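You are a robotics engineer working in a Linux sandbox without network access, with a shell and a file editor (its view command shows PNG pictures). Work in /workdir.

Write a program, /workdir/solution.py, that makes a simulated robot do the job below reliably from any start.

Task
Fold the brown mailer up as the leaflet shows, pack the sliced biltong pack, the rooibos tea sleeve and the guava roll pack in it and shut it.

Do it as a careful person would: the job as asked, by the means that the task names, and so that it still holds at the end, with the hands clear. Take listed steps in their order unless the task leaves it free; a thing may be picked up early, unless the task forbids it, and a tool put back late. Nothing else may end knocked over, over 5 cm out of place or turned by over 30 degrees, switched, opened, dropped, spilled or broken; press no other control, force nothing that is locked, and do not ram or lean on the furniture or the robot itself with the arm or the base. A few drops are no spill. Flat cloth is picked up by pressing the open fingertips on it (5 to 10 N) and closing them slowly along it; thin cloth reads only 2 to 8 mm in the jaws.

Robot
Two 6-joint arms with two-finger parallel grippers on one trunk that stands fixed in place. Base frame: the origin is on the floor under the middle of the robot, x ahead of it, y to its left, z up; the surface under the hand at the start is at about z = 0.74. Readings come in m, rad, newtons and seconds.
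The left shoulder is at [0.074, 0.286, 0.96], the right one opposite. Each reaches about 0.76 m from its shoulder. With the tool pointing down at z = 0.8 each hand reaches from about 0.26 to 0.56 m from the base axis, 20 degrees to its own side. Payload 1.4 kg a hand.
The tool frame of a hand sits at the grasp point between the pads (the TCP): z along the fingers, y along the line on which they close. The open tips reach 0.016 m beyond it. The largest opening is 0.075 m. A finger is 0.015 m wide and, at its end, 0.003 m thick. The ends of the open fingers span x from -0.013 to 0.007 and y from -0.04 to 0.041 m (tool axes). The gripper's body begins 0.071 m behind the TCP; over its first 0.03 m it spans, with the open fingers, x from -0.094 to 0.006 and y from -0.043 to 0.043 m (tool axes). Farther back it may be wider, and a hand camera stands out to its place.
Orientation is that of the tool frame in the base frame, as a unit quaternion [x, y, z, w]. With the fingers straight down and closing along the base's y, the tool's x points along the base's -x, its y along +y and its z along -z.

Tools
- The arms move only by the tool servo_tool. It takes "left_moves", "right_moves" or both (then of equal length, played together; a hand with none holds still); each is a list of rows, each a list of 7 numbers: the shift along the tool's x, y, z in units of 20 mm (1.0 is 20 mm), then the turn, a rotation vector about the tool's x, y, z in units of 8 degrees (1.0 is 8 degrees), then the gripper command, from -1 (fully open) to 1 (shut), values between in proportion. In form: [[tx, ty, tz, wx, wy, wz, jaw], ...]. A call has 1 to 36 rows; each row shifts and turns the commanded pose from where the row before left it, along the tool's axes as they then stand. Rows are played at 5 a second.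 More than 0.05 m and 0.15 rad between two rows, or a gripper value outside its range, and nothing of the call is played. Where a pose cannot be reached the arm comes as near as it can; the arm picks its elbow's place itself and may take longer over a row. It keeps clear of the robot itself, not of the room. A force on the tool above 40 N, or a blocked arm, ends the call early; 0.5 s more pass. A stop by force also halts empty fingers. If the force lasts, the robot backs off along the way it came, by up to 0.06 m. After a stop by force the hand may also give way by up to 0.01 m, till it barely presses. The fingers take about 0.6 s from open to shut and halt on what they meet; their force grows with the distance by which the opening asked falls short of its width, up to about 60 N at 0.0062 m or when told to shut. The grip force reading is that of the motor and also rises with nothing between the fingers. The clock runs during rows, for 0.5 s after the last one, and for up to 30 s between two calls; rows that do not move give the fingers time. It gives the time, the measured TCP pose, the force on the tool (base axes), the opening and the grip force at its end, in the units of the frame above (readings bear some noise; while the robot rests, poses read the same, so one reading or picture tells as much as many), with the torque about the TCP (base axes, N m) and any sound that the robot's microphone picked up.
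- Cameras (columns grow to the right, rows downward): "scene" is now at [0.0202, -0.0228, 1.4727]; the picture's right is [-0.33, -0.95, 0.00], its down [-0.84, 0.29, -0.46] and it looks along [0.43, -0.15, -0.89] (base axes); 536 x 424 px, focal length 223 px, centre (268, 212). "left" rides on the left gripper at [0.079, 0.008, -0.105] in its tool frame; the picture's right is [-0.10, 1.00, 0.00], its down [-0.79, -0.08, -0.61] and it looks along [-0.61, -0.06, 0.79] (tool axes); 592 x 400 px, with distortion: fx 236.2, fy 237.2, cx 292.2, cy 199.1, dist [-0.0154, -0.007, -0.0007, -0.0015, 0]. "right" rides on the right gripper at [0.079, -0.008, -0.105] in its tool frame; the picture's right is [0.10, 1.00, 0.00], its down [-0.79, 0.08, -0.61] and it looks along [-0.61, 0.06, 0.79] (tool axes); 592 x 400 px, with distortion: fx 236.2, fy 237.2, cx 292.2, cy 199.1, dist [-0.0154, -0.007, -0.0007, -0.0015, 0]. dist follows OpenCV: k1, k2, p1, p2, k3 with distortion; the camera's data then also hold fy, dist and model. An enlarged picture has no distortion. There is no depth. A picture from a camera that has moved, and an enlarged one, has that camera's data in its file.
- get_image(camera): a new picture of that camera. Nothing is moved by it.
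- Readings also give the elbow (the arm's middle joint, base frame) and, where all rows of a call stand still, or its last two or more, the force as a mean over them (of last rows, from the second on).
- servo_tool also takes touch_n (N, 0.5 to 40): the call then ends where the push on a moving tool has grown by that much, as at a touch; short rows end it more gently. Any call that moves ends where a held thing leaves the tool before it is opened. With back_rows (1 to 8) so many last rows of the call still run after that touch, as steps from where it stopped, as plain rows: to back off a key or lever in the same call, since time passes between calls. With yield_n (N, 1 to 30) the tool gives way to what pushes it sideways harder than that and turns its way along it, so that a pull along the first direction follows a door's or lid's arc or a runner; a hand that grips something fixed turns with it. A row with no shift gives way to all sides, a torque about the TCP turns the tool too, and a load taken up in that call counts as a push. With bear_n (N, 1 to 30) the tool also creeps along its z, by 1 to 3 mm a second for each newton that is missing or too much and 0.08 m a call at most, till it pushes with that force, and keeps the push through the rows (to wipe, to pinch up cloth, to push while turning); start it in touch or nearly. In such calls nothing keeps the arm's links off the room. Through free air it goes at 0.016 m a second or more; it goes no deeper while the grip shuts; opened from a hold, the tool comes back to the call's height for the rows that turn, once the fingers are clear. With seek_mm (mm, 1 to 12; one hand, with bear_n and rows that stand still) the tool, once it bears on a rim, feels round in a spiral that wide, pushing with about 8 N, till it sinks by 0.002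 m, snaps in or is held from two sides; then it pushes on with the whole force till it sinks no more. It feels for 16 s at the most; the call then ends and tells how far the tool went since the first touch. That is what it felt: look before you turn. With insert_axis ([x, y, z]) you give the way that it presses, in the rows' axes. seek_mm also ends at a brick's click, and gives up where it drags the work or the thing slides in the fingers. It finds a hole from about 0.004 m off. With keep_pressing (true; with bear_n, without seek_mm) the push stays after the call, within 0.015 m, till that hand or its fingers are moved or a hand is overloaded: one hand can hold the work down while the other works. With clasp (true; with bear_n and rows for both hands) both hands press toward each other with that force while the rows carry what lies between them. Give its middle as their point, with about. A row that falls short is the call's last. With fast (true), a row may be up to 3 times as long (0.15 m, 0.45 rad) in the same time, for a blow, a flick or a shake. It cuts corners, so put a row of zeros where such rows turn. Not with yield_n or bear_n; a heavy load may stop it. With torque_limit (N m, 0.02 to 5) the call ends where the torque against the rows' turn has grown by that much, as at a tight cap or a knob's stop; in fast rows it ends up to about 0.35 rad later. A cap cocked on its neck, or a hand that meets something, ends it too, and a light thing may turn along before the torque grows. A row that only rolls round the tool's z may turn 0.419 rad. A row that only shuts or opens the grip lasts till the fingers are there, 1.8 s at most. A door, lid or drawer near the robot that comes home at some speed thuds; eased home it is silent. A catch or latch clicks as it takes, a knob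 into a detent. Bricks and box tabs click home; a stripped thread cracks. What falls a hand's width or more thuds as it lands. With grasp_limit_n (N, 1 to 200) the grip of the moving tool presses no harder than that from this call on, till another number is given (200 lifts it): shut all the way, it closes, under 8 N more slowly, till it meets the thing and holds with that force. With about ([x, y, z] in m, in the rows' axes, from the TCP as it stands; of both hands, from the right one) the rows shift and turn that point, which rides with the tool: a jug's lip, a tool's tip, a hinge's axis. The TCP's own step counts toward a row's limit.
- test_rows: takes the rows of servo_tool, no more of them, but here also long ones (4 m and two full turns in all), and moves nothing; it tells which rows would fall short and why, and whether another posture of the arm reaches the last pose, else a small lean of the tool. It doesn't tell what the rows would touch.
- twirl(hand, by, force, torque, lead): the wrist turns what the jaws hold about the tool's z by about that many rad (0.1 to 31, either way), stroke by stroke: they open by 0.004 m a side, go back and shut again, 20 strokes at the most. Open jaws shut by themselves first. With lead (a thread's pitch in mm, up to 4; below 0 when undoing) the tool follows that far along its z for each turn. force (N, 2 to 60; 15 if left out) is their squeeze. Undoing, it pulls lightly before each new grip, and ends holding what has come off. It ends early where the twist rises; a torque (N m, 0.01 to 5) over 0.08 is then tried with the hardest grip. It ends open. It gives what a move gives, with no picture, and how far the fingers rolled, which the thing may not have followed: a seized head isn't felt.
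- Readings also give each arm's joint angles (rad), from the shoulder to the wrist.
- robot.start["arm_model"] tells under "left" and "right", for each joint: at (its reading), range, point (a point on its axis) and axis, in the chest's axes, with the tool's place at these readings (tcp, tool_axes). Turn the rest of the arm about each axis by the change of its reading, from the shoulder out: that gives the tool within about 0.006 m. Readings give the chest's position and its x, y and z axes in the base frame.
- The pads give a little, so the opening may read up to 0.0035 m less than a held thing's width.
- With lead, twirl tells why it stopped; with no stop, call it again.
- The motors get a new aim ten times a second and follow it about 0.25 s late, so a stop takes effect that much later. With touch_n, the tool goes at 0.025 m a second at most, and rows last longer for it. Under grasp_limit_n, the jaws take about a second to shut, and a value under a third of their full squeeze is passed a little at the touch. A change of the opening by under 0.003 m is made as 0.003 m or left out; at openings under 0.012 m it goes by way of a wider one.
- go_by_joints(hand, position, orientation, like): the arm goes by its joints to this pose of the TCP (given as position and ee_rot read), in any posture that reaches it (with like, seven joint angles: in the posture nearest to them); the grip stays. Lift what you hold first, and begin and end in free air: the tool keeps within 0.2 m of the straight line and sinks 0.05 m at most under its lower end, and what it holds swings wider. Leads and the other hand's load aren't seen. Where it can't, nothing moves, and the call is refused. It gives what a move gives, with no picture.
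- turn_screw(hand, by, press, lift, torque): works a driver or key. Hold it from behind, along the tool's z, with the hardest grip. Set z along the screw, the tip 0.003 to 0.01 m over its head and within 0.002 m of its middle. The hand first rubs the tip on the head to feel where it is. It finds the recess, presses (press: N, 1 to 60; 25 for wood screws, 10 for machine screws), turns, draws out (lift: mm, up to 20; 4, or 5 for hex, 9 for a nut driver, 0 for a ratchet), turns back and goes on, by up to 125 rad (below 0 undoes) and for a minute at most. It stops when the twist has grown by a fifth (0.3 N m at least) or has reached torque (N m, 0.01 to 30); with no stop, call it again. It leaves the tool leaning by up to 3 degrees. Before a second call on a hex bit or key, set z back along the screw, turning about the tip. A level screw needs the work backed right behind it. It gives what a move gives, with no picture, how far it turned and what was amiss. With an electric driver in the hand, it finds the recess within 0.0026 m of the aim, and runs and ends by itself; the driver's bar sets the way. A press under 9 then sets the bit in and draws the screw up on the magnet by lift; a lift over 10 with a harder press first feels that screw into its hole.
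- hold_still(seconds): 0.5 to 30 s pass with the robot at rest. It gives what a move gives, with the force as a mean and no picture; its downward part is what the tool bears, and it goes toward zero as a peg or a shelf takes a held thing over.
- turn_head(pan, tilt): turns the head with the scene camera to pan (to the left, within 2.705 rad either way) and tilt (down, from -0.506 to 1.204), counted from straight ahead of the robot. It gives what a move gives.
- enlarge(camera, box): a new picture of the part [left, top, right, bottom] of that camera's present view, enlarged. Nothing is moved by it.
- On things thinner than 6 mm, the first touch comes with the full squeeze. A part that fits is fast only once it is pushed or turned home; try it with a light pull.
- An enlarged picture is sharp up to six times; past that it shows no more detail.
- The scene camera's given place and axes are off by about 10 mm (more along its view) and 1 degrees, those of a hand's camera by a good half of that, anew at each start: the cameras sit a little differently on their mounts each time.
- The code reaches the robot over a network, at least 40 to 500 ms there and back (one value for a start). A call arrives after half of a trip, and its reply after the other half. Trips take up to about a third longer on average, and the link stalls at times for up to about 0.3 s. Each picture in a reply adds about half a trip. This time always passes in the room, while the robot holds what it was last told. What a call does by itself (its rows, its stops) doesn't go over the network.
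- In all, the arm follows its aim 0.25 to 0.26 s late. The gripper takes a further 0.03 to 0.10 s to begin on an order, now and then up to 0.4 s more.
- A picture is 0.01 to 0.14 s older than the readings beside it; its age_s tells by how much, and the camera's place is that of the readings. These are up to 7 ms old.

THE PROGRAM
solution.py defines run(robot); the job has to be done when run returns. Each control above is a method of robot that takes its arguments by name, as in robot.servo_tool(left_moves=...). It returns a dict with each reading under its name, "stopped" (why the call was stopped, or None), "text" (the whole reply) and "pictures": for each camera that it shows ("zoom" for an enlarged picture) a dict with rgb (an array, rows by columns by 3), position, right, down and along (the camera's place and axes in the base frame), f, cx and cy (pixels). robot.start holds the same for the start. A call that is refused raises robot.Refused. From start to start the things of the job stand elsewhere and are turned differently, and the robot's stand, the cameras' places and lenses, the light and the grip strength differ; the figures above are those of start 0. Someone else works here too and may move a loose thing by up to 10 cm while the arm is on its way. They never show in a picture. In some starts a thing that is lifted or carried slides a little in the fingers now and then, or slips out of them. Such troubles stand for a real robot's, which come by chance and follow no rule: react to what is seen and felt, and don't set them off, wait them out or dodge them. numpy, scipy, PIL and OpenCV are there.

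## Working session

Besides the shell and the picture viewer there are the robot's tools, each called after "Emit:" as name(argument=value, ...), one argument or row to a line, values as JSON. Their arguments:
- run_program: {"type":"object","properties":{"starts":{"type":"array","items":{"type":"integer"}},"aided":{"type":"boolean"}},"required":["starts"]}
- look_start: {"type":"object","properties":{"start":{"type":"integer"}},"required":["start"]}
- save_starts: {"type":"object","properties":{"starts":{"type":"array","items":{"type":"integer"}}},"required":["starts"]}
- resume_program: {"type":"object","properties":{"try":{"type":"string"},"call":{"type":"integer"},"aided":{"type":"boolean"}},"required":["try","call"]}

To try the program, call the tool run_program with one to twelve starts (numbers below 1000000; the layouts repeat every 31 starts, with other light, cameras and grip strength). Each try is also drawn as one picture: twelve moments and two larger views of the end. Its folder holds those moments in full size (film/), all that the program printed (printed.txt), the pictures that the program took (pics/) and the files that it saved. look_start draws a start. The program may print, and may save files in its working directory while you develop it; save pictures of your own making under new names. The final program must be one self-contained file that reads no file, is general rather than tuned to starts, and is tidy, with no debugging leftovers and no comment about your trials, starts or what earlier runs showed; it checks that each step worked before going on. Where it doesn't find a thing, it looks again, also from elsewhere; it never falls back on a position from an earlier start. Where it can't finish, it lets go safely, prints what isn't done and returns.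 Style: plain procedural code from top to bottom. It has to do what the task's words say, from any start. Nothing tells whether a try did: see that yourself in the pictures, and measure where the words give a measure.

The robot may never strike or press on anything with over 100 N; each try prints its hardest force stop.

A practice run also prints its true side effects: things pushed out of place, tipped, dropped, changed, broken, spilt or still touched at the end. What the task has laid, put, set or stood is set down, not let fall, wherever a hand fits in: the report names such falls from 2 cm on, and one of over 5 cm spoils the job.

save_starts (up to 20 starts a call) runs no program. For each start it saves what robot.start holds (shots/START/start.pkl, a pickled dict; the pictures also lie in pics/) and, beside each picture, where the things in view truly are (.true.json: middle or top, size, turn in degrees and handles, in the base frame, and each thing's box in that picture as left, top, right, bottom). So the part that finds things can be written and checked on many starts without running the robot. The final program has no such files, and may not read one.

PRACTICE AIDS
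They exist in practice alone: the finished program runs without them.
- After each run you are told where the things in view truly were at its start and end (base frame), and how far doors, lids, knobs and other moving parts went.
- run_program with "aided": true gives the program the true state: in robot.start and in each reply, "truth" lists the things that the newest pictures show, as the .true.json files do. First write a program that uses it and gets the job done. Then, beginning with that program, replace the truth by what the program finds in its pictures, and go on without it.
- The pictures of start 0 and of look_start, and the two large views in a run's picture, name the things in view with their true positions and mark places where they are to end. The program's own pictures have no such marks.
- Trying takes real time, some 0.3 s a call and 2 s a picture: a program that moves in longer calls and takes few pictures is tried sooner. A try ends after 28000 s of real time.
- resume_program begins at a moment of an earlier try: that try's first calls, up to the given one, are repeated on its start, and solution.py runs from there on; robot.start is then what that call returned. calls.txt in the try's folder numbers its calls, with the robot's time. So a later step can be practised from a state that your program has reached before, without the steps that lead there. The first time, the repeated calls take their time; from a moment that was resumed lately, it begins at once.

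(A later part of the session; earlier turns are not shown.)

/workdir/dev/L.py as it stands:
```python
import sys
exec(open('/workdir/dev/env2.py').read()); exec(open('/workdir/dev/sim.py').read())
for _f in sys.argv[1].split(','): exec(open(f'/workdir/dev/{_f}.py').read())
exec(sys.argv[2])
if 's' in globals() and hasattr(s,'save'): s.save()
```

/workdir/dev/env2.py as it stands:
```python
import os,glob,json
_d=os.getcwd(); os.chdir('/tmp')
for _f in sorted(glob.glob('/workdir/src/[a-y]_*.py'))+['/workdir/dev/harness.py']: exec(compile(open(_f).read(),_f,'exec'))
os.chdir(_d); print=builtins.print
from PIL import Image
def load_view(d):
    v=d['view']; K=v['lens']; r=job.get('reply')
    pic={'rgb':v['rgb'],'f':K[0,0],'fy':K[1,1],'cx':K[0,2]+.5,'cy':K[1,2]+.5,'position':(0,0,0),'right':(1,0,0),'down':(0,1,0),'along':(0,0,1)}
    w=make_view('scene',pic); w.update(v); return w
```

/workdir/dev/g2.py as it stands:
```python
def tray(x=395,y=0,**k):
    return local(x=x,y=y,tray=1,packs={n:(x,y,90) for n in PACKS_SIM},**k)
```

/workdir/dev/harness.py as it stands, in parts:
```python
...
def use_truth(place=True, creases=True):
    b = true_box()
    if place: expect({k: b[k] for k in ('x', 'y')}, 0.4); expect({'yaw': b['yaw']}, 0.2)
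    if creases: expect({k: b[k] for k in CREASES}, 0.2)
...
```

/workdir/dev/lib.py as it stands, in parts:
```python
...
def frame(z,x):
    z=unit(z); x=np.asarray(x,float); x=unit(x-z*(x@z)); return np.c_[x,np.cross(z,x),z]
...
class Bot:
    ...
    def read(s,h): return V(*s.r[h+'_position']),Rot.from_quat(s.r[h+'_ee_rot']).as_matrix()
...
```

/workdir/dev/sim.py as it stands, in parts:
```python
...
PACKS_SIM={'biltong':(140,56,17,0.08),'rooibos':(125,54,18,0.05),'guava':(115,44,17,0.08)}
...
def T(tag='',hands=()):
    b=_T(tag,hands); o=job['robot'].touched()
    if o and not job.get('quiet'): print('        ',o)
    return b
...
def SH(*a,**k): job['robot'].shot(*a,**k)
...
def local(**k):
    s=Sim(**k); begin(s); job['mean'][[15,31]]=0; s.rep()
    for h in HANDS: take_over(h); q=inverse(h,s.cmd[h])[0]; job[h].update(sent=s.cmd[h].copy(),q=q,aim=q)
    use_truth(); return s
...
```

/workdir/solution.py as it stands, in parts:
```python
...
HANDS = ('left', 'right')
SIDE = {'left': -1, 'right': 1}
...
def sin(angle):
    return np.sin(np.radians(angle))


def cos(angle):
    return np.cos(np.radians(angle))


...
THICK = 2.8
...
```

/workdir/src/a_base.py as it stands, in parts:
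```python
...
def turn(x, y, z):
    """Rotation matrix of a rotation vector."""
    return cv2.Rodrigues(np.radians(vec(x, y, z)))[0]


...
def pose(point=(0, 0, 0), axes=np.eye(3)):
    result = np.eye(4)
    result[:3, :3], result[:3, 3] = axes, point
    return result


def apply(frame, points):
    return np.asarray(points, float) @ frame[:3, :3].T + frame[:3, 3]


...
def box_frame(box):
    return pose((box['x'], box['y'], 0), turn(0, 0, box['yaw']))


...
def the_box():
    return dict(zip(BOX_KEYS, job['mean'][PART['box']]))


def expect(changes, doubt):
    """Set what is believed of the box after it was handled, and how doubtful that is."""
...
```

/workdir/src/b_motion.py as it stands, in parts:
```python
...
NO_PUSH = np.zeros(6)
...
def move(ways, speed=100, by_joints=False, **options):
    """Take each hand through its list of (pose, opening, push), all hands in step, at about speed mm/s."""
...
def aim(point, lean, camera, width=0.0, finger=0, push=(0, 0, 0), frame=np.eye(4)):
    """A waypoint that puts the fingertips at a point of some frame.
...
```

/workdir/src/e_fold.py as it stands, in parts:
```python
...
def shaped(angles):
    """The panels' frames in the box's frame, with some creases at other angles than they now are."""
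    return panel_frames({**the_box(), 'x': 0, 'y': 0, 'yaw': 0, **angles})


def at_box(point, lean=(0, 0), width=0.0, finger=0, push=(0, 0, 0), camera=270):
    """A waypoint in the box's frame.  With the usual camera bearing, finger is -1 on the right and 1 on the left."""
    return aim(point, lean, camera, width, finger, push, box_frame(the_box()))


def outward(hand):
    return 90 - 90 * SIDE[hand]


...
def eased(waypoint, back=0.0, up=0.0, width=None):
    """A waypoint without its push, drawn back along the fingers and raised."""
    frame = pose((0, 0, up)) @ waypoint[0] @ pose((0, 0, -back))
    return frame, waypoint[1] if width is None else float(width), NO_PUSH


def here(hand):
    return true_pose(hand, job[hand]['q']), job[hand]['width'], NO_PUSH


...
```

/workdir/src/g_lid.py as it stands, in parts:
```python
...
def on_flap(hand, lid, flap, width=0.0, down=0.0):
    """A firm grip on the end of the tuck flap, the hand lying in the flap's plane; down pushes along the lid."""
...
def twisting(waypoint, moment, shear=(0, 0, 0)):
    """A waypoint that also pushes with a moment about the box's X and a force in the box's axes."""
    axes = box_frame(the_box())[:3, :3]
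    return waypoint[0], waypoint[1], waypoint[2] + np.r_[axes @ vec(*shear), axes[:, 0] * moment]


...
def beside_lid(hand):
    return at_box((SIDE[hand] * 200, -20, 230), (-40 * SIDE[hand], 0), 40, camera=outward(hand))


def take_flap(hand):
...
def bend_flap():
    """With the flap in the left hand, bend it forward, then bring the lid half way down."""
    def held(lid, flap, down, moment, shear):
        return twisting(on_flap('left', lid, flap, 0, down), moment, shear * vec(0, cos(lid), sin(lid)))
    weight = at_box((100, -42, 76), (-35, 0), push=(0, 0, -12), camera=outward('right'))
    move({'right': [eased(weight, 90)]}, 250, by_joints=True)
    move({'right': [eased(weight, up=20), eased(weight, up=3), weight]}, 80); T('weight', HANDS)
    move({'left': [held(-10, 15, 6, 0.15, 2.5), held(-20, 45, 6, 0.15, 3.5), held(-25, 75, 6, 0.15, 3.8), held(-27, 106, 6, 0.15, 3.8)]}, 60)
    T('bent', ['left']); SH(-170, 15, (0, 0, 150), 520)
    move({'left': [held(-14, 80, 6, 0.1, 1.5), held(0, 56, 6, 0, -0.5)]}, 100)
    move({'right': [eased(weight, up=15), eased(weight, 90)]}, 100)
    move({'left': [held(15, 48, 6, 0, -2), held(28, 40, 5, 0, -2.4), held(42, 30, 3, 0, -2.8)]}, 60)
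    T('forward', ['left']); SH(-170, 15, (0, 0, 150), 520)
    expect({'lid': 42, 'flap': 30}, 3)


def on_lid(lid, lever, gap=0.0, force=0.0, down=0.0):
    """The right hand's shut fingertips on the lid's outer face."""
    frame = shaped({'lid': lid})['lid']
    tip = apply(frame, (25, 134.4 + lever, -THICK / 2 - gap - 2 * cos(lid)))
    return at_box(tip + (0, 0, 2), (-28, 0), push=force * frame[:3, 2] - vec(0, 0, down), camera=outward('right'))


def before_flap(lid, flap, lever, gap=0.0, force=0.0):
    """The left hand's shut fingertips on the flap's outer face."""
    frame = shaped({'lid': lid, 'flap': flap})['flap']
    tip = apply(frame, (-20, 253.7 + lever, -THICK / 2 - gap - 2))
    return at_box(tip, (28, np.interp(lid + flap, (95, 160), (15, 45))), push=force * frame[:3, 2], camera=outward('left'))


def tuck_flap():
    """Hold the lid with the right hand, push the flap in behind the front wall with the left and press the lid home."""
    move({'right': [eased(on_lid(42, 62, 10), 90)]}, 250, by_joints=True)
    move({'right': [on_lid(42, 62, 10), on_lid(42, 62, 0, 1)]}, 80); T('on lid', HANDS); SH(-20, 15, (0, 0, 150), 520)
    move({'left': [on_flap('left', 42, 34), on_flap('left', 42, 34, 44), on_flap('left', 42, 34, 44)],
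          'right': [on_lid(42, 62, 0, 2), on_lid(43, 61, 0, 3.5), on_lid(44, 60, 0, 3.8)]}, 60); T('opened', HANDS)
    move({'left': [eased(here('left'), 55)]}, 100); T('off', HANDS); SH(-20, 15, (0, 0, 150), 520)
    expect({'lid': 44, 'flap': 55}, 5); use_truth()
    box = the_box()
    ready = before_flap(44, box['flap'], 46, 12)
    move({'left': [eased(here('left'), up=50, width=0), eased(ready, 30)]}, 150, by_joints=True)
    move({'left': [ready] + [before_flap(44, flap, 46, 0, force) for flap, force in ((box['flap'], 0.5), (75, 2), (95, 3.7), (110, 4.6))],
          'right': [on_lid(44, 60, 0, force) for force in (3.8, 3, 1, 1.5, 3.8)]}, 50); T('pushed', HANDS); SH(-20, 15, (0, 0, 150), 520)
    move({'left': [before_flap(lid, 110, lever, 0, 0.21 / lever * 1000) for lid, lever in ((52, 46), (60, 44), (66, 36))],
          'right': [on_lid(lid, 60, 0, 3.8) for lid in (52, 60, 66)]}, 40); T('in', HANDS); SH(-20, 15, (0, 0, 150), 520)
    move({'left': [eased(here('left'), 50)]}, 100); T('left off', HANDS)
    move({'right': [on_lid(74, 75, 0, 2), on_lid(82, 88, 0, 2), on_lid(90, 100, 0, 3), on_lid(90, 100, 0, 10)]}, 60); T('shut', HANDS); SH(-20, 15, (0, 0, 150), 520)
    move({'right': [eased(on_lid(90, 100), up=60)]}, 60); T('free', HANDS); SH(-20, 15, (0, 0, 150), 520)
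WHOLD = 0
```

```bash
cd /workdir; sed -i 's/tip = apply(frame, (25, 134.4 + lever/tip = apply(frame, (-3, 134.4 + lever/; s/tip = apply(frame, (-20, 253.7 + lever/tip = apply(frame, (3, 253.7 + lever/' src/g_lid.py
cat > dev/f.sh <<'E'
#!/bin/sh
sed -E -e 's/front=(89|90|91) back=(89|90|91)//; s/Lo=(89|90) Lt=[0-9]+ Li=[0-9]+ Lfe=(89|90|91) Lbe=(89|90|91)//; s/Ro=(89|90) Rt=[0-9]+ Ri=[0-9]+ Rfe=(89|90|91) Rbe=(89|90|91)//; s/biltong>rooibos:[0-9]* //; s/floor>biltong:[0-9]* //; s/rooibos>guava:[0-9]*//; s/  +/ /g' | grep -v '^ *$'
E
chmod +x dev/f.sh
cat >> dev/g2.py <<'E'
def lid_state(x=405,**k):
    s=local(x=x,y=0,tray=1,packs={n:(x,0,90) for n in PACKS_SIM} if k.pop('full',1) else {},sets={'left wing':93,'right wing':93},**k); take_flap('left'); return s
E
time python dev/L.py g2 "s=lid_state(410); bend_flap(); tuck_flap()" | dev/f.sh
```

```text
[2] pinched (410,0,-90.0) Lw=93 Rw=93 | l tip[-28.7 60.4 232.6] e[ 1.3 -0.6 -2.3] F[0.2 1.4 2.4] w3.0
 L:pad>flap:57 
[5] weight (410,0,-90.0) Lw=93 Rw=93 | l tip[-28.8 60.2 232. ] e[ 1.3 -1. -2.9] F[ 0.1 -0.6 8.9] w3.0 | r tip[105.2 -43.8 74.3] e[ 4.8 -1.9 -1.5] F[ 1.5 0. 15.6] w-0.0
 L:pad>flap:57 R:pad>Rtop:7 R:tip>Rtop:7 
[6] bent (410,0,-90.0) lid=-24 flap=104 Lw=93 Rw=93 | l tip[-28.8 74.1 189.5] e[ 1.2 -0.7 0.9] F[-0. 0.2 10.5] w3.0
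 L:pad>flap:57 R:pad>Rtop:6 R:tip>Rtop:6 
[9] forward (408,1,-89.9) lid=42 flap=31 Lw=93 Rw=93 | l tip[-29.1 -55.1 174.7] e[-0.1 0.9 -0.8] F[0.7 2.7 9.6] w3.0
 L:pad>flap:57 R:pad>Rtop:6 R:tip>Rtop:6 
[11] on lid (408,1,-89.9) lid=42 flap=30 Lw=93 Rw=93 | l tip[-29.1 -55.7 174.2] e[-0.2 0.1 -1.3] F[0.6 1.7 9.4] w3.0 | r tip[ -1.6 23.1 123.4] e[ 0.2 -0.8 -0.9] F[-3.7 8.3 1.6] w-0.0
 L:pad>flap:57 R:tip>lid:2 
[12] opened (401,1,-90.1) lid=40 flap=52 Lw=93 Rw=93 | l tip[-28.8 -50.4 171.6] e[-0.3 -0.4 -1.1] F[0.3 1.6 6.3] w44.0 | r tip[ -1.7 27.7 121.2] e[-0.1 -2.5 -0.2] F[-0.1 3.7 5.5] w-0.1
 L:pad>flap:57 R:tip>lid:7 
 IK [13] left -2.5 [-53.6 6.8 177.5 -84.4 7.6 -78.7]
 LIMIT 13 {'left': (np.float64(0.6), array([-53.7, 6.1, 174.4, -84. , 8. , -78.4]))}
[13] off (401,1,-90.1) lid=40 flap=42 Lw=93 Rw=93 | l tip[-54.1 -77.8 195.3] e[-1. -0.6 -4.5] F[ 2.8 4.1 -11. ] w44.0 | r tip[ -1.8 28.2 121.3] e[-0.2 -2. -0.1] F[-0. 3.7 5.4] w-0.1
 L:pad>flap:1 R:tip>lid:6 
 LIMIT 14 {'left': (np.float64(3.8), array([-53.7, -6.7, 171.2, -68.9, 8. , -78.4]))}
[15] pushed (395,1,-89.6) lid=46 flap=114 Lw=93 Rw=93 | l tip[ 5.6 -43. 118.6] e[ 3.6 -4.1 -1. ] F[-0.2 -5.4 6.5] w-0.1 | r tip[ -2.4 22.8 117.4] e[ 1.2 -4.7 -3.7] F[-0. 3.3 4.2] w-0.1
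 L:pad>flap:1 L:tip>flap:7 L:wrist>R:forearm:5 R:tip>lid:5 
[16] in (406,2,-89.9) lid=63 flap=105 Lw=93 Rw=93 | l tip[ 5.4 -57.9 87.6] e[2.4 0.5 1. ] F[ 1.3 -5.3 4.2] w-0.1 | r tip[ -2.2 7.9 106.2] e[0.7 5. 3.7] F[-3. 8.6 5. ] w-0.1
 L:tip>flap:7 R:tip>lid:7 
[17] left off (406,2,-89.9) lid=63 flap=105 Lw=93 Rw=93 | l tip[-18. -92.3 116.9] e[ 0.2 -0.1 0.3] F[ 4.4 3.2 -2.6] w0.0 | r tip[ -2.3 8. 106.3] e[0.6 5.1 3.8] F[-2.7 8.1 4.9] w-0.1
 front>flap:3 L:tip>flap:5 R:tip>lid:6 
[18] shut (394,3,-89.7) lid=92 flap=87 Lw=93 Rw=93 | l tip[-16.7 -80.9 116.9] e[ 0.2 -0.1 0.3] F[ 4.4 3.1 -2.6] w0.0 | r tip[ 1.6 -28.1 73.9] e[ 2.8 3.6 -3.1] F[ 0.8 -0.2 10.7] w0.0
 floor>flap:6 front>flap:4 R:pad>lid:2 R:tip>lid:7 
[19] free (394,3,-89.7) lid=88 flap=91 Lw=93 Rw=93 | l tip[-16.7 -80.9 116.9] e[ 0.2 -0.1 0.3] F[ 4.4 3.1 -2.6] w0.0 | r tip[ -2.1 -31.6 138.9] e[-0.5 0.4 1.7] F[ 0.7 -0.1 -2.3] w0.0
 floor>flap:6 front>flap:3 R:pad>lid:2 R:tip>lid:10 
real	0m11.048s
user	0m11.145s
sys	0m0.088s
```

```bash
cd /workdir; python - <<'E'
s=open('src/g_lid.py').read()
s=s.replace("(-28, 0), push=force * frame[:3, 2] - vec","(-36, 0), push=force * frame[:3, 2] - vec").replace("(28, np.interp(lid + flap, (95, 160), (15, 45)))","(36, np.interp(lid + flap, (95, 160), (25, 45)))")
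s=s.replace("""    move({'left': [eased(here('left'), 55)]}, 100); T('off', HANDS)""","""    clear = apply(shaped({'lid': 42, 'flap': 48})['flap'], (-50, 338, 0))
    move({'left': [at_box(clear, (38, 42), 44, camera=outward('left'))]}, 80); T('off', HANDS)""")
s=s.replace("""    move({'left': [eased(here('left'), up=50, width=0), eased(ready, 30)]}, 150, by_joints=True)""","""    move({'left': [eased(here('left'), up=40, width=30), eased(ready, 20)]}, 100)""")
open('src/g_lid.py','w').write(s)
E
time python dev/L.py g2 "s=lid_state(398,full=0); bend_flap(); tuck_flap()" | dev/f.sh
```

```text
[2] pinched (398,0,-90.1) Lw=93 Rw=93 | l tip[-29.1 60.6 233.1] e[ 0.9 -0.5 -1.8] F[-0.1 1.3 2.5] w3.0
 L:pad>flap:57
[5] weight (398,0,-90.1) Lw=93 Rw=93 | l tip[-29.1 60.4 232.4] e[ 0.9 -0.8 -2.4] F[-0. -0.4 9.1] w3.0 | r tip[105.2 -43.9 74.3] e[ 4.7 -2. -1.5] F[ 1.6 -0.1 15.7] w-0.0
 L:pad>flap:57 R:pad>Rtop:7 R:tip>Rtop:9
[6] bent (398,0,-90.1) lid=-25 flap=105 Lw=93 Rw=93 | l tip[-29.2 74.3 189.3] e[ 0.8 -0.5 0.7] F[-0.1 0.2 10.7] w3.0
 L:pad>flap:57 R:pad>Rtop:6 R:tip>Rtop:6
[9] forward (395,1,-90.0) lid=40 flap=32 Lw=93 Rw=93 | l tip[-29.5 -53.5 176.4] e[-0.6 1.4 0.8] F[ 0.2 2.2 10.6] w3.0
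 L:pad>flap:57 R:pad>Rtop:6 R:tip>Rtop:6
[11] on lid (395,1,-90.0) lid=41 flap=32 Lw=93 Rw=93 | l tip[-29.5 -54.1 175.8] e[-0.7 0.7 0.3] F[ 0. 1.2 10.4] w3.0 | r tip[ -1.6 25. 123.8] e[ 0.1 0.1 -0.4] F[-2.8 7.8 1.1] w-0.0
 L:pad>flap:57 R:tip>lid:1
 LIMIT 12 {'left': (np.float64(3.4), array([-54.4, 17.5, 167.6, -84.5, 8.6, -78.9]))}
[12] opened (347,-2,-95.4) lid=23 flap=53 Lw=93 Rw=93 | l tip[-31.7 -10.3 173. ] e[-0.5 0.1 0.2] F[0.4 1.5 7.7] w44.0 | r tip[ -5.2 52.4 107.5] e[ 6.2 -18.6 -13.7] F[0.2 1. 2.4] w-0.0
 L:pad>flap:57 R:body>flap:3 R:body>lid:1 R:tip>lid:6
[13] off (346,-2,-95.6) lid=28 flap=60 Lw=93 Rw=93 | l tip[-42.7 -53.2 170.2] e[4.3 2.7 7.1] F[ 2.8 0.8 -3.8] w44.0 | r tip[ -5.5 51.4 106.7] e[ 6.5 -20. -14.4] F[0.2 0.6 2.3] w0.0
 L:pad>flap:1 R:body>lid:1 R:tip>lid:1
[15] pushed (310,-1,-112.1) lid=20 flap=54 Lw=93 Rw=93 | l tip[ -5.8 -8.8 116.2] e[-8.2 -0.9 -3.3] F[-1.3 -5. 6.3] w-0.1 | r tip[-16.1 51.4 116.5] e[ 5.3 -2.5 -4.6] F[0.5 3.3 4.3] w-0.0
 L:body>flap:5 L:finger>flap:6 L:pad>flap:1 L:tip>flap:3 R:body>lid:7 R:tip>lid:3
[16] in (311,-1,-113.4) tilt(2, 2) lid=25 flap=56 Lw=93 Rw=93 | l tip[ -5. -7.4 100.2] e[-11. 9.1 13. ] F[-2.8 -8.5 11. ] w0.0 | r tip[-17.8 54.3 106.7] e[-0.3 14.7 4.3] F[-0.6 7.1 8.4] w-0.0
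 L:body>flap:9 L:finger>flap:3 L:knuckle>plate:18 R:body>lid:9 R:tip>lid:6
[17] left off (284,8,-113.3) lid=20 flap=53 Lw=93 Rw=93 | l tip[-14.3 -13.9 130.2] e[-2.6 14.4 16. ] F[ 1.5 12.1 -3.5] w0.0 | r tip[-8.5 60.2 89.2] e[ 11.2 -6.2 -12.8] F[0.2 0.9 2.8] w-0.0
 L:body>flap:7 L:body>plate:22 L:knuckle>plate:13 R:body>lid:7 R:tip>lid:5
[18] shut (265,16,-115.0) lid=24 flap=22 Lw=93 Rw=93 | l tip[-14. 5.7 134.9] e[-2.8 13.4 20.4] F[-0.5 4.4 1.8] w-0.0 | r tip[-1.3 67.4 69.5] e[ 5.9 22.5 -7.3] F[-1.5 7.3 8.9] w-0.0
 L:body>flap:17 L:body>plate:17 L:finger>flap:4 R:body>lid:22 R:tip>back:1 R:tip>lid:8
[19] free (248,25,-118.4) tilt(4, 4) lid=15 flap=49 Lw=93 Rw=93 | l tip[-14.2 24.1 135.1] e[-3. 13. 20.7] F[-2.4 3.6 3. ] w-0.0 | r tip[-11.2 62.1 138.6] e[-0.5 -0.3 1.4] F[-0.1 0.3 -2.7] w0.0
 L:body>flap:16 L:body>plate:15 L:finger>flap:3 R:body>lid:16 R:tip>back:1 R:tip>lid:1
real	0m7.753s
user	0m7.905s
sys	0m0.044s
```

```bash
cd /workdir; python - <<'E'
s=open('src/g_lid.py').read()
s=s.replace("held(28, 40, 5, 0, -2.4), held(42, 30, 3, 0, -2.8)]","held(30, 38, 6, 0, -2.4), held(48, 25, 4, -0.1, -3)]").replace("expect({'lid': 42, 'flap': 30}, 3)","expect({'lid': 48, 'flap': 25}, 3)")
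i=s.index("def tuck_flap")
s=s[:i]+'''def tuck_flap():
    """Hold the lid with the right hand, push the flap in behind the front wall with the left and press the lid home."""
    move({'right': [eased(on_lid(48, 85, 10), 90)]}, 250, by_joints=True)
    move({'right': [on_lid(48, 85, 10), on_lid(48, 85, 0, 1, 1)]}, 80); T('on lid', HANDS); SH(-20, 15, (0, 0, 150), 520)
    opened = on_flap('left', 48, 25, 60)
    opened = pose(28 * box_frame(the_box())[:3, :3] @ shaped({})['flap'][:3, 2]) @ opened[0], 60.0, NO_PUSH
    move({'left': [opened] * 2, 'right': [on_lid(49, 83, 0, 3, 2), on_lid(50, 80, 0, 2.5, 1)]}, 100); T('opened', HANDS)
    clear = apply(shaped({'lid': 50, 'flap': 52})['flap'], (-50, 338, 0))
    move({'left': [at_box(clear, (38, 48), 60, camera=outward('left'))]}, 80); T('off', HANDS); SH(-20, 15, (0, 0, 150), 520)
    expect({'lid': 50, 'flap': 55}, 5); use_truth()
    box = the_box()
    ready = before_flap(50, box['flap'], 46, 12)
    move({'left': [eased(here('left'), up=55, width=30), eased(ready, 20)], 'right': [on_lid(50, 62, 0, 3.5, 1)]}, 100); T('ready', HANDS)
    move({'left': [ready] + [before_flap(50, flap, 46, 0, force) for flap, force in ((box['flap'], 0.5), (75, 2), (95, 3.7), (112, 4.6))],
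          'right': [on_lid(50, 60, 0, force) for force in (3.8, 3, 1, 1.5, 3.8)]}, 50); T('pushed', HANDS); SH(-20, 15, (0, 0, 150), 520)
    move({'left': [before_flap(lid, 112, lever, 0, 0.21 / lever * 1000) for lid, lever in ((56, 46), (62, 42), (68, 33))],
          'right': [on_lid(lid, 60, 0, 3.8) for lid in (56, 62, 68)]}, 40); T('in', HANDS); SH(-20, 15, (0, 0, 150), 520)
    move({'left': [eased(here('left'), 50)]}, 100); T('left off', HANDS)
    move({'right': [on_lid(74, 75, 0, 2), on_lid(82, 88, 0, 2), on_lid(90, 100, 0, 3), on_lid(90, 100, 0, 10)]}, 60); T('shut', HANDS); SH(-20, 15, (0, 0, 150), 520)
    move({'right': [eased(on_lid(90, 100), up=60)]}, 60); T('free', HANDS); SH(-20, 15, (0, 0, 150), 520)
WHOLD = 0
'''
open('src/g_lid.py','w').write(s)
E
(python dev/L.py g2 "s=lid_state(420,full=0); bend_flap(); tuck_flap()" | dev/f.sh | tail -n +7 > /tmp/a.txt &
python dev/L.py g2 "job['quiet']=1;s=lid_state(420,mu_table=0.3,mu_finger=0.3);job['quiet']=1; bend_flap(); tuck_flap()" | dev/f.sh | tail -n +5 > /tmp/b.txt; wait); cat /tmp/a.txt; echo; cat /tmp/b.txt
```

```text
[9] forward (419,1,-90.2) lid=48 flap=25 Lw=93 Rw=93 | l tip[-29.4 -64.6 165.1] e[-0. 1.3 -0.9] F[ 1.3 2.5 10.4] w3.0
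 L:pad>flap:57 R:pad>Rtop:6 R:tip>Rtop:6
[11] on lid (419,1,-90.3) lid=49 flap=24 Lw=93 Rw=93 | l tip[-29.4 -66.2 163.4] e[-0.5 -0.4 -2.5] F[ 0.9 0.7 10.3] w3.0 | r tip[ -1.5 0.1 133.7] e[ 0.7 -1. -1.4] F[-2.9 7.6 2.3] w-0.0
 L:pad>flap:57 R:tip>lid:2
 IK [12] left -3.7 [-52.6 27.9 165.6 -91.6 6.1 -76.6]
 LIMIT 12 {'left': (np.float64(0.6), array([-52.7, 28.5, 165.5, -87.3, 6.5, -76.9]))}
[12] opened (413,1,-90.8) lid=48 flap=48 Lw=93 Rw=93 | l tip[-31.7 -59.1 165.6] e[ 0.6 12.8 44. ] F[-14.9 1.1 87.7] w60.0 | r tip[ -1.8 6.4 129.8] e[ 0.1 -1.8 0.1] F[ 3.1 -5.1 3. ] w-0.0
 L:forearm>plate:90 L:knuckle>plate:12 L:pad>flap:29 R:tip>lid:6
[13] off (413,1,-90.8) lid=49 flap=52 Lw=93 Rw=93 | l tip[ -47.3 -106.7 133.4] e[ 0. -0. 0.1] F[ 0.4 2.1 -6.2] w60.0 | r tip[ -1.9 6.2 129.1] e[ 0. -2. -0.6] F[ 2.9 -4.6 2.8] w-0.0
 L:forearm>plate:88 L:knuckle>plate:46 L:pad>flap:0 R:tip>lid:3
[14] ready (413,1,-90.8) lid=58 flap=52 Lw=93 Rw=93 | l tip[ -8.6 -87.1 169.4] e[-0.3 -0.1 -0.5] F[-3.9 -4.1 -0.5] w0.0 | r tip[ -2.4 5.4 114.5] e[ 0.5 -9.6 -3.4] F[ 2.1 -3.3 4.4] w-0.0
 R:tip>lid:4
[15] pushed (438,0,-91.7) lid=69 flap=57 Lw=93 Rw=93 | l tip[ -1.4 -63.8 112.3] e[-4.7 7.7 4.3] F[-0.4 -2.1 4.7] w0.0 | r tip[ -1.2 -17.4 109.5] e[ 1.9 -9.3 -7.1] F[0. 2. 3.8] w-0.0
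 L:pad>flap:2 L:tip>flap:5 R:tip>lid:4
[16] in (439,0,-91.7) lid=78 flap=55 Lw=93 Rw=93 | l tip[ -2.6 -57.7 103.7] e[-5.8 19.4 17.4] F[-2.8 -2.9 3.9] w-0.0 | r tip[ -0.9 -24.1 96.2] e[ 2.2 -4.6 -4.2] F[-2.7 7.2 2.8] w-0.0
 L:tip>flap:3 R:tip>lid:3
[17] left off (439,0,-91.7) lid=78 flap=53 Lw=93 Rw=93 | l tip[ -22.1 -111.7 112.2] e[ 0.1 -0.2 0. ] F[ 4. 3.6 -3.8] w0.0 | r tip[ -0.9 -24.1 96.1] e[ 2.2 -4.7 -4.2] F[-2.7 7.1 2.7] w-0.0
 R:tip>lid:3
[18] shut (441,1,-91.6) tilt(6, 6) lid=88 flap=45 Lw=93 Rw=93 | l tip[ -21.9 -113.8 112.2] e[ 0.1 -0.2 0. ] F[ 3.9 3.6 -3.8] w0.0 | r tip[ -3. -50.7 83.5] e[-0.7 14.8 6.2] F[ 0.5 2.5 13.3] w0.1
 front>flap:7 R:pad>lid:5 R:tip>lid:9
[19] free (449,1,-91.6) lid=51 flap=56 Lw=93 Rw=93 | l tip[ -21.9 -122. 112.2] e[ 0.1 -0.2 0. ] F[ 3.9 3.5 -3.8] w0.0 | r tip[ -4.5 -74.1 140.9] e[-2.1 0.3 3.7] F[ 0.2 -0.4 -1.7] w-0.0
 front>flap:6 R:pad>lid:4 R:tip>flap:1 R:tip>lid:7

[9] forward (419,1,-90.2) lid=48 flap=25 Lw=93 Rw=93 | l tip[-29.4 -64.9 164.7] e[-0.5 1.4 -1.2] F[ 1.2 2.5 10.4] w3.0
[11] on lid (419,1,-90.3) lid=49 flap=24 Lw=93 Rw=93 | l tip[-29.5 -66.6 163. ] e[-0.9 -0.1 -2.9] F[ 1. 0.9 10. ] w3.0 | r tip[ -1.1 -0.1 133.3] e[ 0.7 -0.6 -1.8] F[-2.9 7.7 2.1] w-0.0
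 IK [12] left -3.7 [-52.6 27.9 165.6 -91.6 6.1 -76.6]
 LIMIT 12 {'left': (np.float64(0.7), array([-52.7, 28.5, 165.5, -87.2, 6.5, -76.9]))}
[12] opened (392,2,-91.3) lid=36 flap=52 Lw=93 Rw=93 | l tip[-31.1 -37.1 166.8] e[ 0.2 13.3 45.1] F[-15.2 1.1 87.2] w60.0 | r tip[ -0.5 28.6 126.3] e[ 0.9 -1.3 -3.4] F[ 2.3 -3.5 2.1] w-0.0
[13] off (385,2,-91.6) lid=40 flap=61 Lw=93 Rw=93 | l tip[-40.3 -76.2 140.9] e[5.2 2.2 7.2] F[ 0.8 2. -5.2] w60.0 | r tip[ 1.7 29.7 119.8] e[ 3.3 -6.8 -9.7] F[0.3 0.2 1.9] w-0.0
[14] ready (361,-24,-80.3) lid=45 flap=-12 Lw=93 Rw=93 | l tip[-33.7 -45.2 190.1] e[12.6 11.9 27.3] F[-6.4 -4.1 6. ] w3.0 | r tip[-17.1 34.3 108.5] e[ 4.2 -8. -9.2] F[-0.8 5.3 1.4] w-0.0
[15] pushed (439,-13,-72.5) lid=76 flap=-31 Lw=93 Rw=93 | l tip[-32.8 -82.9 128.8] e[10.4 10. 20. ] F[ 1.4 -2.5 7.7] w3.0 | r tip[-29.3 -48.7 104.8] e[ -1.3 -17.2 -11.7] F[0.4 0.8 3. ] w-0.0
[16] in (443,-10,-70.6) lid=83 flap=-37 Lw=93 Rw=93 | l tip[-32.4 -85.9 113.9] e[14.6 14.9 27.1] F[ 0.3 -2.5 6.6] w3.0 | r tip[-30. -52.8 90.9] e[ 1.6 -8. -9.3] F[-0. 6.8 2.3] w-0.0
[17] left off (395,12,-72.3) lid=77 flap=-33 Lw=93 Rw=93 | l tip[-32.6 -82.2 128.4] e[11.4 4. 15.4] F[ 7. 3.3 -2.9] w3.0 | r tip[ -1.4 -17.6 96.5] e[ -6.4 -10.8 -4. ] F[-1.2 2.8 3.5] w0.0
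[18] shut (383,17,-74.0) lid=86 flap=-46 Lw=93 Rw=93 | l tip[-33.3 -82.7 111.1] e[ 0.4 -5. -1. ] F[ 1.2 -0.1 0.4] w3.0 | r tip[ -3.5 -27.3 83.9] e[-3.3 10.8 6.5] F[-0.2 1.7 13. ] w-0.0
[19] free (390,15,-74.0) lid=81 flap=-38 Lw=93 Rw=93 | l tip[-33.2 -83.2 120.5] e[3.6 0. 7.9] F[ 0.4 -0.8 -1.3] w3.0 | r tip[ -3.8 -44. 138.8] e[-0.4 0.5 1.6] F[ 0.4 -0. -2.5] w0.0
```

```bash
cd /workdir; python - <<'E'
s=open('src/g_lid.py').read()
i=s.index("    move({'left': [held(15, 48")
s=s[:i]+'''    move({'left': [held(15, 48, 6, 0, -2), held(28, 40, 6, 0, -2.4), held(38, 32, 4, -0.1, -3)]}, 60)
    T('forward', ['left']); SH(-170, 15, (0, 0, 150), 520)
    move({'left': [held(20, 52, 3, 0, 0), on_flap('left', 20, 52, 40), on_flap('left', 20, 52, 40)]}, 80)
    move({'left': [eased(here('left'), 50)]}, 100); T('off', ['left'])
    expect({'lid': 20, 'flap': 52}, 5); use_truth()


def on_lid(lid, lever, force=0.0):
    """The right hand's shut fingertips on the lid's outer face."""
    frame = shaped({'lid': lid})['lid']
    return at_box(apply(frame, (0, 134.4 + lever, -THICK / 2)), push=force * frame[:3, 2], camera=outward('right'))


def over_corner(lid, flap, lever, push=(0, 0, 0)):
    """The right hand astride the crease between lid and flap, one fingertip on the flap and one on the lid."""
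    frames = shaped({'lid': lid, 'flap': flap})
    reach = min(50, np.sqrt(70 ** 2 - (lever * sin(flap)) ** 2) - lever * cos(flap))
    front = apply(frames['flap'], (0, 253.7 + lever, -THICK / 2))
    span = apply(frames['lid'], (0, 253.7 - reach, -THICK / 2)) - front
    lean = max(-5, np.degrees(np.arctan2(span[2], span[1])))
    return at_box(front, (0, lean), np.linalg.norm(span), 1, push, outward('right'))


def behind_box(gap=0.0):
    """The left hand's shut fingertips as a stop behind the box."""
    return at_box((0, 61.5 + THICK / 2 + 3 + gap, 40), (42, -16), camera=outward('left'))


def tuck_flap():
    """Bend the flap in behind the front wall while the lid comes down, and press the lid home."""
    box = the_box()
    ready = over_corner(box['lid'], box['flap'], 55)
    move({'left': [eased(beside_lid('left'), width=0), eased(behind_box(25), 130)], 'right': [beside_lid('right'), eased(ready, up=30)]}, 250, by_joints=True)
    move({'left': [behind_box(15), behind_box()]}, 100); T('stop', HANDS); SH(-170, 15, (0, 0, 150), 520)
    move({'right': [eased(ready, up=8), over_corner(30, 66, 55, (0, 0.5, -1.5)), over_corner(42, 84, 52, (0, 2, -1.5))]}, 50); T('half', HANDS); SH(-170, 15, (0, 0, 150), 520)
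    move({'right': [over_corner(48, 98, 49, (0, 2, -2)), over_corner(52, 112, 46, (0, 1.5, -3))]}, 30); T('pushed', HANDS); SH(-170, 15, (0, 0, 150), 520)
    move({'right': [over_corner(60, 112, 46, (0, 2, -3)), over_corner(68, 110, 38, (0, 2, -3))]}, 30); T('in', HANDS); SH(-170, 15, (0, 0, 150), 520)
    move({'right': [eased(here('right'), width=70), eased(here('right'), up=50, width=70)]}, 100); T('lifted', HANDS)
    use_truth()
    move({'right': [eased(on_lid(the_box()['lid'], 100), up=25)]}, 100)
    move({'right': [on_lid(the_box()['lid'], 100), on_lid(78, 100, 2), on_lid(90, 100, 3), on_lid(90, 100, 10)]}, 60); T('shut', HANDS); SH(-170, 15, (0, 0, 150), 520)
    move({'right': [eased(on_lid(90, 100), up=60)], 'left': [behind_box(20)]}, 60); T('free', HANDS); SH(-170, 15, (0, 0, 150), 520)
WHOLD = 0
'''
open('src/g_lid.py','w').write(s)
E
(python dev/L.py g2 "s=lid_state(400,full=0); bend_flap(); tuck_flap()" | dev/f.sh | tail -n +7 > /tmp/a.txt &
python dev/L.py g2 "job['quiet']=1;s=lid_state(400,mu_table=0.3,mu_finger=0.3);job['quiet']=1; bend_flap(); tuck_flap()" | dev/f.sh | tail -n +5 > /tmp/b.txt; wait); cat /tmp/a.txt; echo; cat /tmp/b.txt
```

```text
[9] forward (399,0,-90.2) lid=39 flap=31 Lw=93 Rw=93 | l tip[-29.5 -50.5 180. ] e[ 0. -0.1 -2.2] F[ 0.1 1.6 10.6] w3.0
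 L:pad>flap:57 R:pad>Rtop:6 R:tip>Rtop:6
[11] off (399,0,-90.3) lid=17 flap=53 Lw=93 Rw=93 | l tip[-64.6 -51.9 209.9] e[-0.1 0. -0. ] F[ 5.8 3.9 -5.7] w40.0
 L:pad>flap:57
 IK [12] left -12.9 [-13.9 67.6 28. 91.6 -44.5 -79.4]
 IK [12] right -21.9 [ 43.4 53.9 28. 101.6 3.5 46.4]
 LIMIT 12 {'left': (np.float64(-3.4), array([-14. , 68.2, 32.6, 87.2, -44.8, -79.1])), 'right': (np.float64(-3.4), array([43.5, 54.6, 32.6, 87.2, 3.1, 46.1]))}
 LIMIT 13 {'left': (np.float64(2.1), array([-15.8, 65.7, 38.1, 81.3, -45. , -76.6]))}
[13] stop (293,-58,-88.2) tilt(90, 99) lid=17 flap=58 Lw=92 Rw=95 | l tip[-70.4 186.5 38.3] e[-17.5 11.9 -1.7] F[-2.7 16.6 -1. ] w3.6 | r tip[-49.4 118.7 191.4] e[13.6 -7.8 2.8] F[ 7.1 -5.2 -0.4] w71.1
 Louter>Lbackear:0 L:finger>flap:3 L:forearm>R:finger:9 L:forearm>R:wrist:29 L:pad>flap:58 L:pad>Lwing:1 L:pad>lid:74 L:tip>Lwing:4 R:tip>Rwing:4
 IK [14] right -16.7 [43.4 56. 28. 99.6 3.5 46.4]
 LIMIT 14 {'right': (np.float64(-3.4), array([43.5, 55.9, 32.6, 87.2, 3.1, 46.1]))}
[14] half (287,-64,-85.6) tilt(92, 102) lid=15 flap=60 Lw=93 Rw=94 | l tip[-65.8 187.1 29.7] e[-15.7 4.4 -10.3] F[-4.9 2.5 -4.1] w2.9 | r tip[-47.3 145.5 171.4] e[12. 51.8 38.3] F[ 5.8 15.4 13.8] w71.9
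 L:forearm>R:body:6 L:forearm>R:finger:9 L:forearm>R:wrist:21 L:pad>flap:56 L:pad>lid:27
[15] pushed (297,-56,-82.8) tilt(94, 104) lid=15 flap=60 Lw=93 Rw=93 | l tip[-63.5 185.9 27. ] e[-29.1 11.7 -13.1] F[-10.5 3.1 -5. ] w2.9 | r tip[-27.4 126.5 140.3] e[19.3 36.3 29.3] F[16.1 5.2 9. ] w56.1
 L:forearm>R:body:5 L:forearm>R:wrist:36 L:pad>flap:56 L:pad>lid:1
[16] in (291,-63,-84.4) tilt(90, 96) lid=15 flap=57 Lw=93 Rw=93 | l tip[-72.2 188.3 35.6] e[-26.6 8.7 -4.2] F[-9.3 0.6 -1.2] w3.0 | r tip[-36.8 129.6 129.8] e[18. 41.1 37.9] F[13.2 3. 13. ] w53.1
 L:forearm>R:wrist:48 L:pad>flap:56 L:pad>lid:12 R:finger>front:15
[17] lifted (276,-71,-85.3) tilt(79, 93) lid=3 flap=58 Lw=93 Rw=93 | l tip[-78.7 200. 49. ] e[-23.1 5.7 9.1] F[-10.6 -4.9 2.7] w3.0 | r tip[-40. 111.4 143.7] e[23.1 10.2 2.8] F[13.6 1.2 -3.6] w69.9
 L:forearm>R:wrist:26 L:pad>flap:50 L:pad>lid:27 R:finger>front:16
[19] shut (295,-105,-80.8) tilt(90, 65) lid=18 flap=59 Lw=93 Rw=93 | l tip[-87.5 187.3 40.1] e[-10.6 1.8 1. ] F[-0.6 -4.4 1.6] w4.7 | r tip[-11.1 22.8 130.1] e[25.5 68.4 52.7] F[ 7.5 4.5 32.3] w-0.6
 L:forearm>R:wrist:15 L:pad>flap:74 L:pad>lid:25 R:tip>front:30
[20] free (211,-136,-94.1) tilt(105, 78) lid=33 flap=62 Lw=93 Rw=93 | l tip[-86.9 168.7 41.7] e[-4.6 22.3 2. ] F[ 1.6 9.6 -1.3] w3.0 | r tip[-56.2 12.5 139.4] e[ 6.7 -9.6 3.1] F[ 0.9 -2. -0.3] w-0.1
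 L:pad>flap:71 L:pad>lid:29 R:pad>front:11 R:tip>floor:36 R:tip>front:28

[9] forward (399,1,-90.2) lid=39 flap=31 Lw=93 Rw=93 | l tip[-29.2 -50.5 179.6] e[-0.2 -0.2 -2.6] F[ 0.1 1.6 10.5] w3.0
[11] off (399,1,-90.3) lid=18 flap=52 Lw=93 Rw=93 | l tip[-64.2 -51.9 209.9] e[-0.1 0. -0. ] F[ 5.8 3.9 -5.7] w40.0
 IK [12] left -12.8 [-13.8 67.6 28. 91.7 -44.5 -79.4]
 IK [12] right -21.9 [ 43.5 54. 28. 101.6 3.5 46.4]
 LIMIT 12 {'left': (np.float64(-3.5), array([-14. , 68.2, 32.5, 87.3, -44.8, -79.1])), 'right': (np.float64(-3.5), array([43.6, 54.6, 32.5, 87.3, 3.1, 46.1]))}
 LIMIT 13 {'left': (np.float64(2.2), array([-15.8, 65.7, 38.2, 81.3, -45. , -76.7]))}
[13] stop (398,21,-92.3) lid=24 flap=57 Lw=92 Rw=93 | l tip[ 0.6 76.9 35.7] e[-16.8 9. -4.3] F[-3.5 16.5 -1.9] w-0.0 | r tip[ 26.9 11.1 191.2] e[16. -7.7 2.7] F[ 3.4 -0.5 2.5] w71.0
 IK [14] right -16.7 [43.5 56. 28. 99.6 3.5 46.4]
 LIMIT 14 {'right': (np.float64(-3.5), array([43.6, 56.7, 32.5, 87.3, 3.1, 46.1]))}
[14] half (397,21,-90.9) lid=32 flap=70 Lw=93 Rw=93 | l tip[ 2.5 72.8 30.4] e[-16.7 4.8 -9.6] F[-5.7 1.9 -3.9] w0.0 | r tip[ 27.8 13.2 176.2] e[ 9.5 35.6 43.3] F[ 4.8 12. 16.8] w72.0
[15] pushed (422,20,-82.5) lid=58 flap=70 Lw=93 Rw=93 | l tip[-4.2 65.8 33.9] e[-28.9 24.4 -6. ] F[-10.5 5. -2.9] w-0.0 | r tip[ 30.5 -44.7 122.1] e[17.5 0.1 11.5] F[14.1 -7.4 4.9] w56.1
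[16] in (414,20,-86.1) lid=75 flap=71 Lw=93 Rw=93 | l tip[18.4 65.6 40.6] e[-4.1 15.6 0.9] F[-1.2 1.4 -1.2] w-0.1 | r tip[ 23.3 -48.8 87.5] e[ 7.3 -4.5 -3.3] F[ 0.5 -1.9 5.5] w53.9
[17] lifted (412,20,-86.8) lid=55 flap=62 Lw=93 Rw=93 | l tip[15. 65.7 46.9] e[-7.3 12.9 7. ] F[-3.8 0.5 0.8] w-0.0 | r tip[ 31.6 -57. 127.7] e[ 14.1 -15.1 -12.9] F[ 4.8 -4.8 -6.5] w70.0
 IK [18] right 0.2 [47.8 57.2 35.1 87.7 -0. 45.4]
 LIMIT 18 {'right': (np.float64(-1.4), array([47.7, 57.9, 34.6, 87.2, 0.3, 45.7]))}
 LIMIT 19 {'right': (np.float64(3.0), array([47.7, 55.8, 39. , 84.2, 0.3, 45.7]))}
[19] shut (392,13,-91.4) lid=88 flap=40 Lw=93 Rw=93 | l tip[-40.9 101.6 35.9] e[-51.6 27.6 -4.1] F[-18.3 5.7 -2.2] w0.0 | r tip[22.7 -5.2 78. ] e[26.7 14.7 2.8] F[20.1 -3.9 11. ] w-0.1
[20] free (390,12,-92.3) lid=59 flap=52 Lw=93 Rw=93 | l tip[-45.1 129.8 55.1] e[-28.8 21.8 15.1] F[-11.6 -17.7 3.2] w0.0 | r tip[ 32.1 -21.2 127.1] e[35. -2.7 -8.2] F[15.7 -3.1 -7.3] w-0.0
```

```bash
cd /workdir; python - <<'E'
s=open('src/g_lid.py').read()
s=s.replace("at_box((SIDE[hand] * 200, -20, 230), (-40 * SIDE[hand], 0), 40","at_box((SIDE[hand] * 190, -50, 220), (-40 * SIDE[hand], 10), 40")
s=s.replace("""    return at_box(front, (0, lean), np.linalg.norm(span), 1, push, outward('right'))""","""    return twisting(aim((0, 0, 0), (-28, 0), outward('right'), np.linalg.norm(span), 1,
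                        frame=box_frame(the_box()) @ pose(front, turn(lean, 0, 0))), 0, push)""")
s=s.replace("-THICK / 2)), push=force * frame[:3, 2], camera=outward('right'))","-THICK / 2)), (-25, 5), push=force * frame[:3, 2], camera=outward('right'))")
s=s.replace("(42, -16), camera","(52, -14), camera").replace("at_box((0, 61.5 + THICK / 2 + 3 + gap, 40)","at_box((0, 61.5 + THICK / 2 + 3 + gap, 35)")
s=s.replace("""    move({'left': [eased(beside_lid('left'), width=0), eased(behind_box(25), 130)], 'right': [beside_lid('right'), eased(ready, up=30)]}, 250, by_joints=True)
    move({'left': [behind_box(15), behind_box()]}, 100)""","""    move({'left': [beside_lid('left'), eased(behind_box(20), 170)], 'right': [beside_lid('right'), eased(ready, up=30)]}, 250, by_joints=True); T('over', HANDS)
    move({'left': [behind_box(15), behind_box()]}, 100)""")
open('src/g_lid.py','w').write(s)
E
(python dev/L.py g2 "s=lid_state(400,full=0); bend_flap(); tuck_flap()" | dev/f.sh | tail -n +9 > /tmp/a.txt &
python dev/L.py g2 "job['quiet']=1;s=lid_state(400,mu_table=0.3,mu_finger=0.3);job['quiet']=1; bend_flap(); tuck_flap()" | dev/f.sh | tail -n +6 > /tmp/b.txt; wait); cat /tmp/a.txt; echo; cat /tmp/b.txt
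```

```text
[11] off (399,0,-90.3) lid=17 flap=53 Lw=93 Rw=93 | l tip[-64.6 -51.9 209.9] e[-0.1 0. -0. ] F[ 5.8 3.9 -5.7] w40.0
 L:pad>flap:57
 IK [12] left -8.1 [ -6. 68.6 28. 96. -52.8 -90.6]
 LIMIT 12 {'left': (np.float64(-3.5), array([ -6.1, 69.3, 32.5, 87.3, -53.2, -90.9]))}
[12] over (399,0,-90.3) lid=17 flap=53 Lw=93 Rw=93 | l tip[-131.6 128.4 99.3] e[ 0. -2.4 -9.5] F[ 0.4 -6. -2.8] w0.0 | r tip[ -1.4 7.7 232.2] e[-1.4 -1.3 -2.5] F[ 4.5 -8.1 -5. ] w71.2
[13] stop (386,-2,-85.4) lid=18 flap=53 Lw=93 Rw=93 | l tip[ 5.1 79. 36.4] e[0.8 0.4 1.4] F[ 1.8 8.3 -0.8] w0.0 | r tip[ -2. 20.8 232.2] e[-1.5 -1.2 -2.5] F[ 3.8 -8.4 -5. ] w71.2
 L:body>lid:11
[14] half (396,1,-85.6) lid=43 flap=85 Lw=93 Rw=93 | l tip[ 6.8 69.7 36.4] e[0.9 0.6 1.4] F[ 1.8 8.2 -0.8] w0.0 | r tip[ -1.3 -22.1 135.6] e[0.3 0.4 2.8] F[-2.6 4.6 3.7] w72.0
 L:body>lid:2 R:pad>flap:4 R:tip>flap:1
[15] pushed (405,1,-84.7) lid=62 flap=89 Lw=93 Rw=93 | l tip[ 7.8 65.7 37.3] e[0.8 5.7 2.4] F[ 1.5 6.1 -0.8] w-0.0 | r tip[ -1.9 -35.4 108. ] e[-0.4 -9.1 -2.4] F[-2.9 1.4 3.8] w56.4
 L:body>lid:5 L:finger>back:6 L:tip>back:2 R:pad>flap:6 R:pad>lid:4
[16] in (407,2,-84.4) lid=77 flap=81 Lw=93 Rw=93 | l tip[ 7.9 65.7 37.6] e[0.6 7.9 2.7] F[ 1.3 5.4 -0.8] w-0.1 | r tip[ -1.9 -42.8 85.9] e[ 0.6 -6.9 -4.7] F[ 0.2 -2.4 6.3] w54.1
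 L:finger>back:3 L:tip>back:1 R:pad>flap:5 R:pad>lid:4
[17] lifted (409,3,-84.1) lid=53 flap=64 Lw=93 Rw=93 | l tip[ 8.8 65.6 38.3] e[0.2 9.6 3.4] F[ 0.8 4.8 -0.7] w-0.0 | r tip[ -4.9 -40.4 143.3] e[-3.1 -3. 2.4] F[ 0.3 -1. -1.7] w70.0
 L:finger>back:6 L:tip>back:3 R:pad>flap:5
[19] shut (404,2,-83.5) lid=88 flap=44 Lw=93 Rw=93 | l tip[10. 65.6 39.6] e[1.3 5. 4.6] F[1.2 4.8 0.1] w-0.0 | r tip[ -1.2 -30.3 81. ] e[-0.4 3.6 5.7] F[ 0.1 1.9 15.1] w-0.0
 front>flap:8 L:body>lid:5 L:tip>back:2 R:pad>flap:3 R:tip>lid:13
[20] free (405,2,-83.5) tilt(2, 2) lid=56 flap=52 Lw=93 Rw=93 | l tip[-0. 90. 34.9] e[-0.4 0.4 -0.1] F[-2.7 -8.5 1.6] w-0.0 | r tip[ -1.6 -31.8 138.7] e[-0.8 3.1 3.5] F[ 0.4 -0.1 -2. ] w-0.0
 front>flap:8 L:tip>back:1 R:tip>lid:12

[11] off (399,1,-90.3) lid=18 flap=53 Lw=93 Rw=93 | l tip[-64.2 -52. 209.9] e[-0.1 0. -0. ] F[ 5.8 3.9 -5.7] w40.0
 IK [12] left -8.1 [ -5.9 68.6 28. 96. -52.8 -90.7]
 LIMIT 12 {'left': (np.float64(-3.5), array([ -6.1, 69.3, 32.5, 87.3, -53.1, -91. ]))}
[12] over (399,1,-90.3) lid=17 flap=52 Lw=93 Rw=93 | l tip[-131.7 128.5 99.2] e[-0. -2.4 -9.5] F[ 0.4 -6. -2.8] w0.0 | r tip[ -1.4 7.4 232.1] e[-1.4 -1.3 -2.5] F[ 4.5 -8.1 -5. ] w71.2
[13] stop (388,-0,-85.5) lid=18 flap=52 Lw=93 Rw=93 | l tip[ 5.9 77.5 36.3] e[0.6 0.8 1.3] F[ 1.9 8.9 -0.8] w0.0 | r tip[ -1. 18.5 232.1] e[-1.5 -1.2 -2.5] F[ 3.8 -8.4 -5. ] w71.2
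[14] half (396,2,-85.9) lid=42 flap=85 Lw=93 Rw=93 | l tip[ 7.5 70.1 36.7] e[0.7 1.3 1.7] F[ 1.6 7.9 -0.7] w0.0 | r tip[ -0.2 -22.3 135.5] e[0.3 0.6 2.8] F[-2.7 4.6 3.6] w72.0
[15] pushed (406,3,-84.7) lid=63 flap=86 Lw=93 Rw=93 | l tip[ 9.6 65.7 37.9] e[1.2 6.3 3. ] F[ 1.4 5.7 -0.7] w-0.1 | r tip[ -0.4 -37.1 107.2] e[ -0.3 -10.1 -3.2] F[-2.9 1.4 3.7] w56.4
[16] in (408,3,-84.3) lid=77 flap=77 Lw=93 Rw=93 | l tip[ 9.7 65.7 38.4] e[1. 8.6 3.4] F[ 1.2 4.9 -0.8] w-0.1 | r tip[ -0.3 -44.3 85.2] e[ 0.9 -7.6 -5.4] F[ 0.2 -2.5 6.2] w54.0
[17] lifted (409,4,-84.1) lid=53 flap=63 Lw=93 Rw=93 | l tip[10.3 65.6 39. ] e[0.8 9.9 4.1] F[ 0.9 4.4 -0.6] w-0.1 | r tip[ -4. -40.9 143.2] e[-3.1 -3.1 2.3] F[ 0.3 -0.9 -1.7] w70.0
[19] shut (405,3,-83.7) lid=88 flap=44 Lw=93 Rw=93 | l tip[10.7 65.6 39.8] e[1.1 6. 4.9] F[1. 4.6 0.1] w-0.0 | r tip[ -1.4 -30.2 81. ] e[-0.7 4.3 5.8] F[ 0.1 2. 14.8] w-0.0
[20] free (408,4,-83.8) lid=58 flap=52 Lw=93 Rw=93 | l tip[-0.1 87.9 34.9] e[-0.5 0.4 -0.1] F[-2.6 -8.6 1.6] w0.0 | r tip[ -1.9 -33.2 139.2] e[-1.4 3.8 3.9] F[ 0.4 -0.1 -2. ] w-0.0
```

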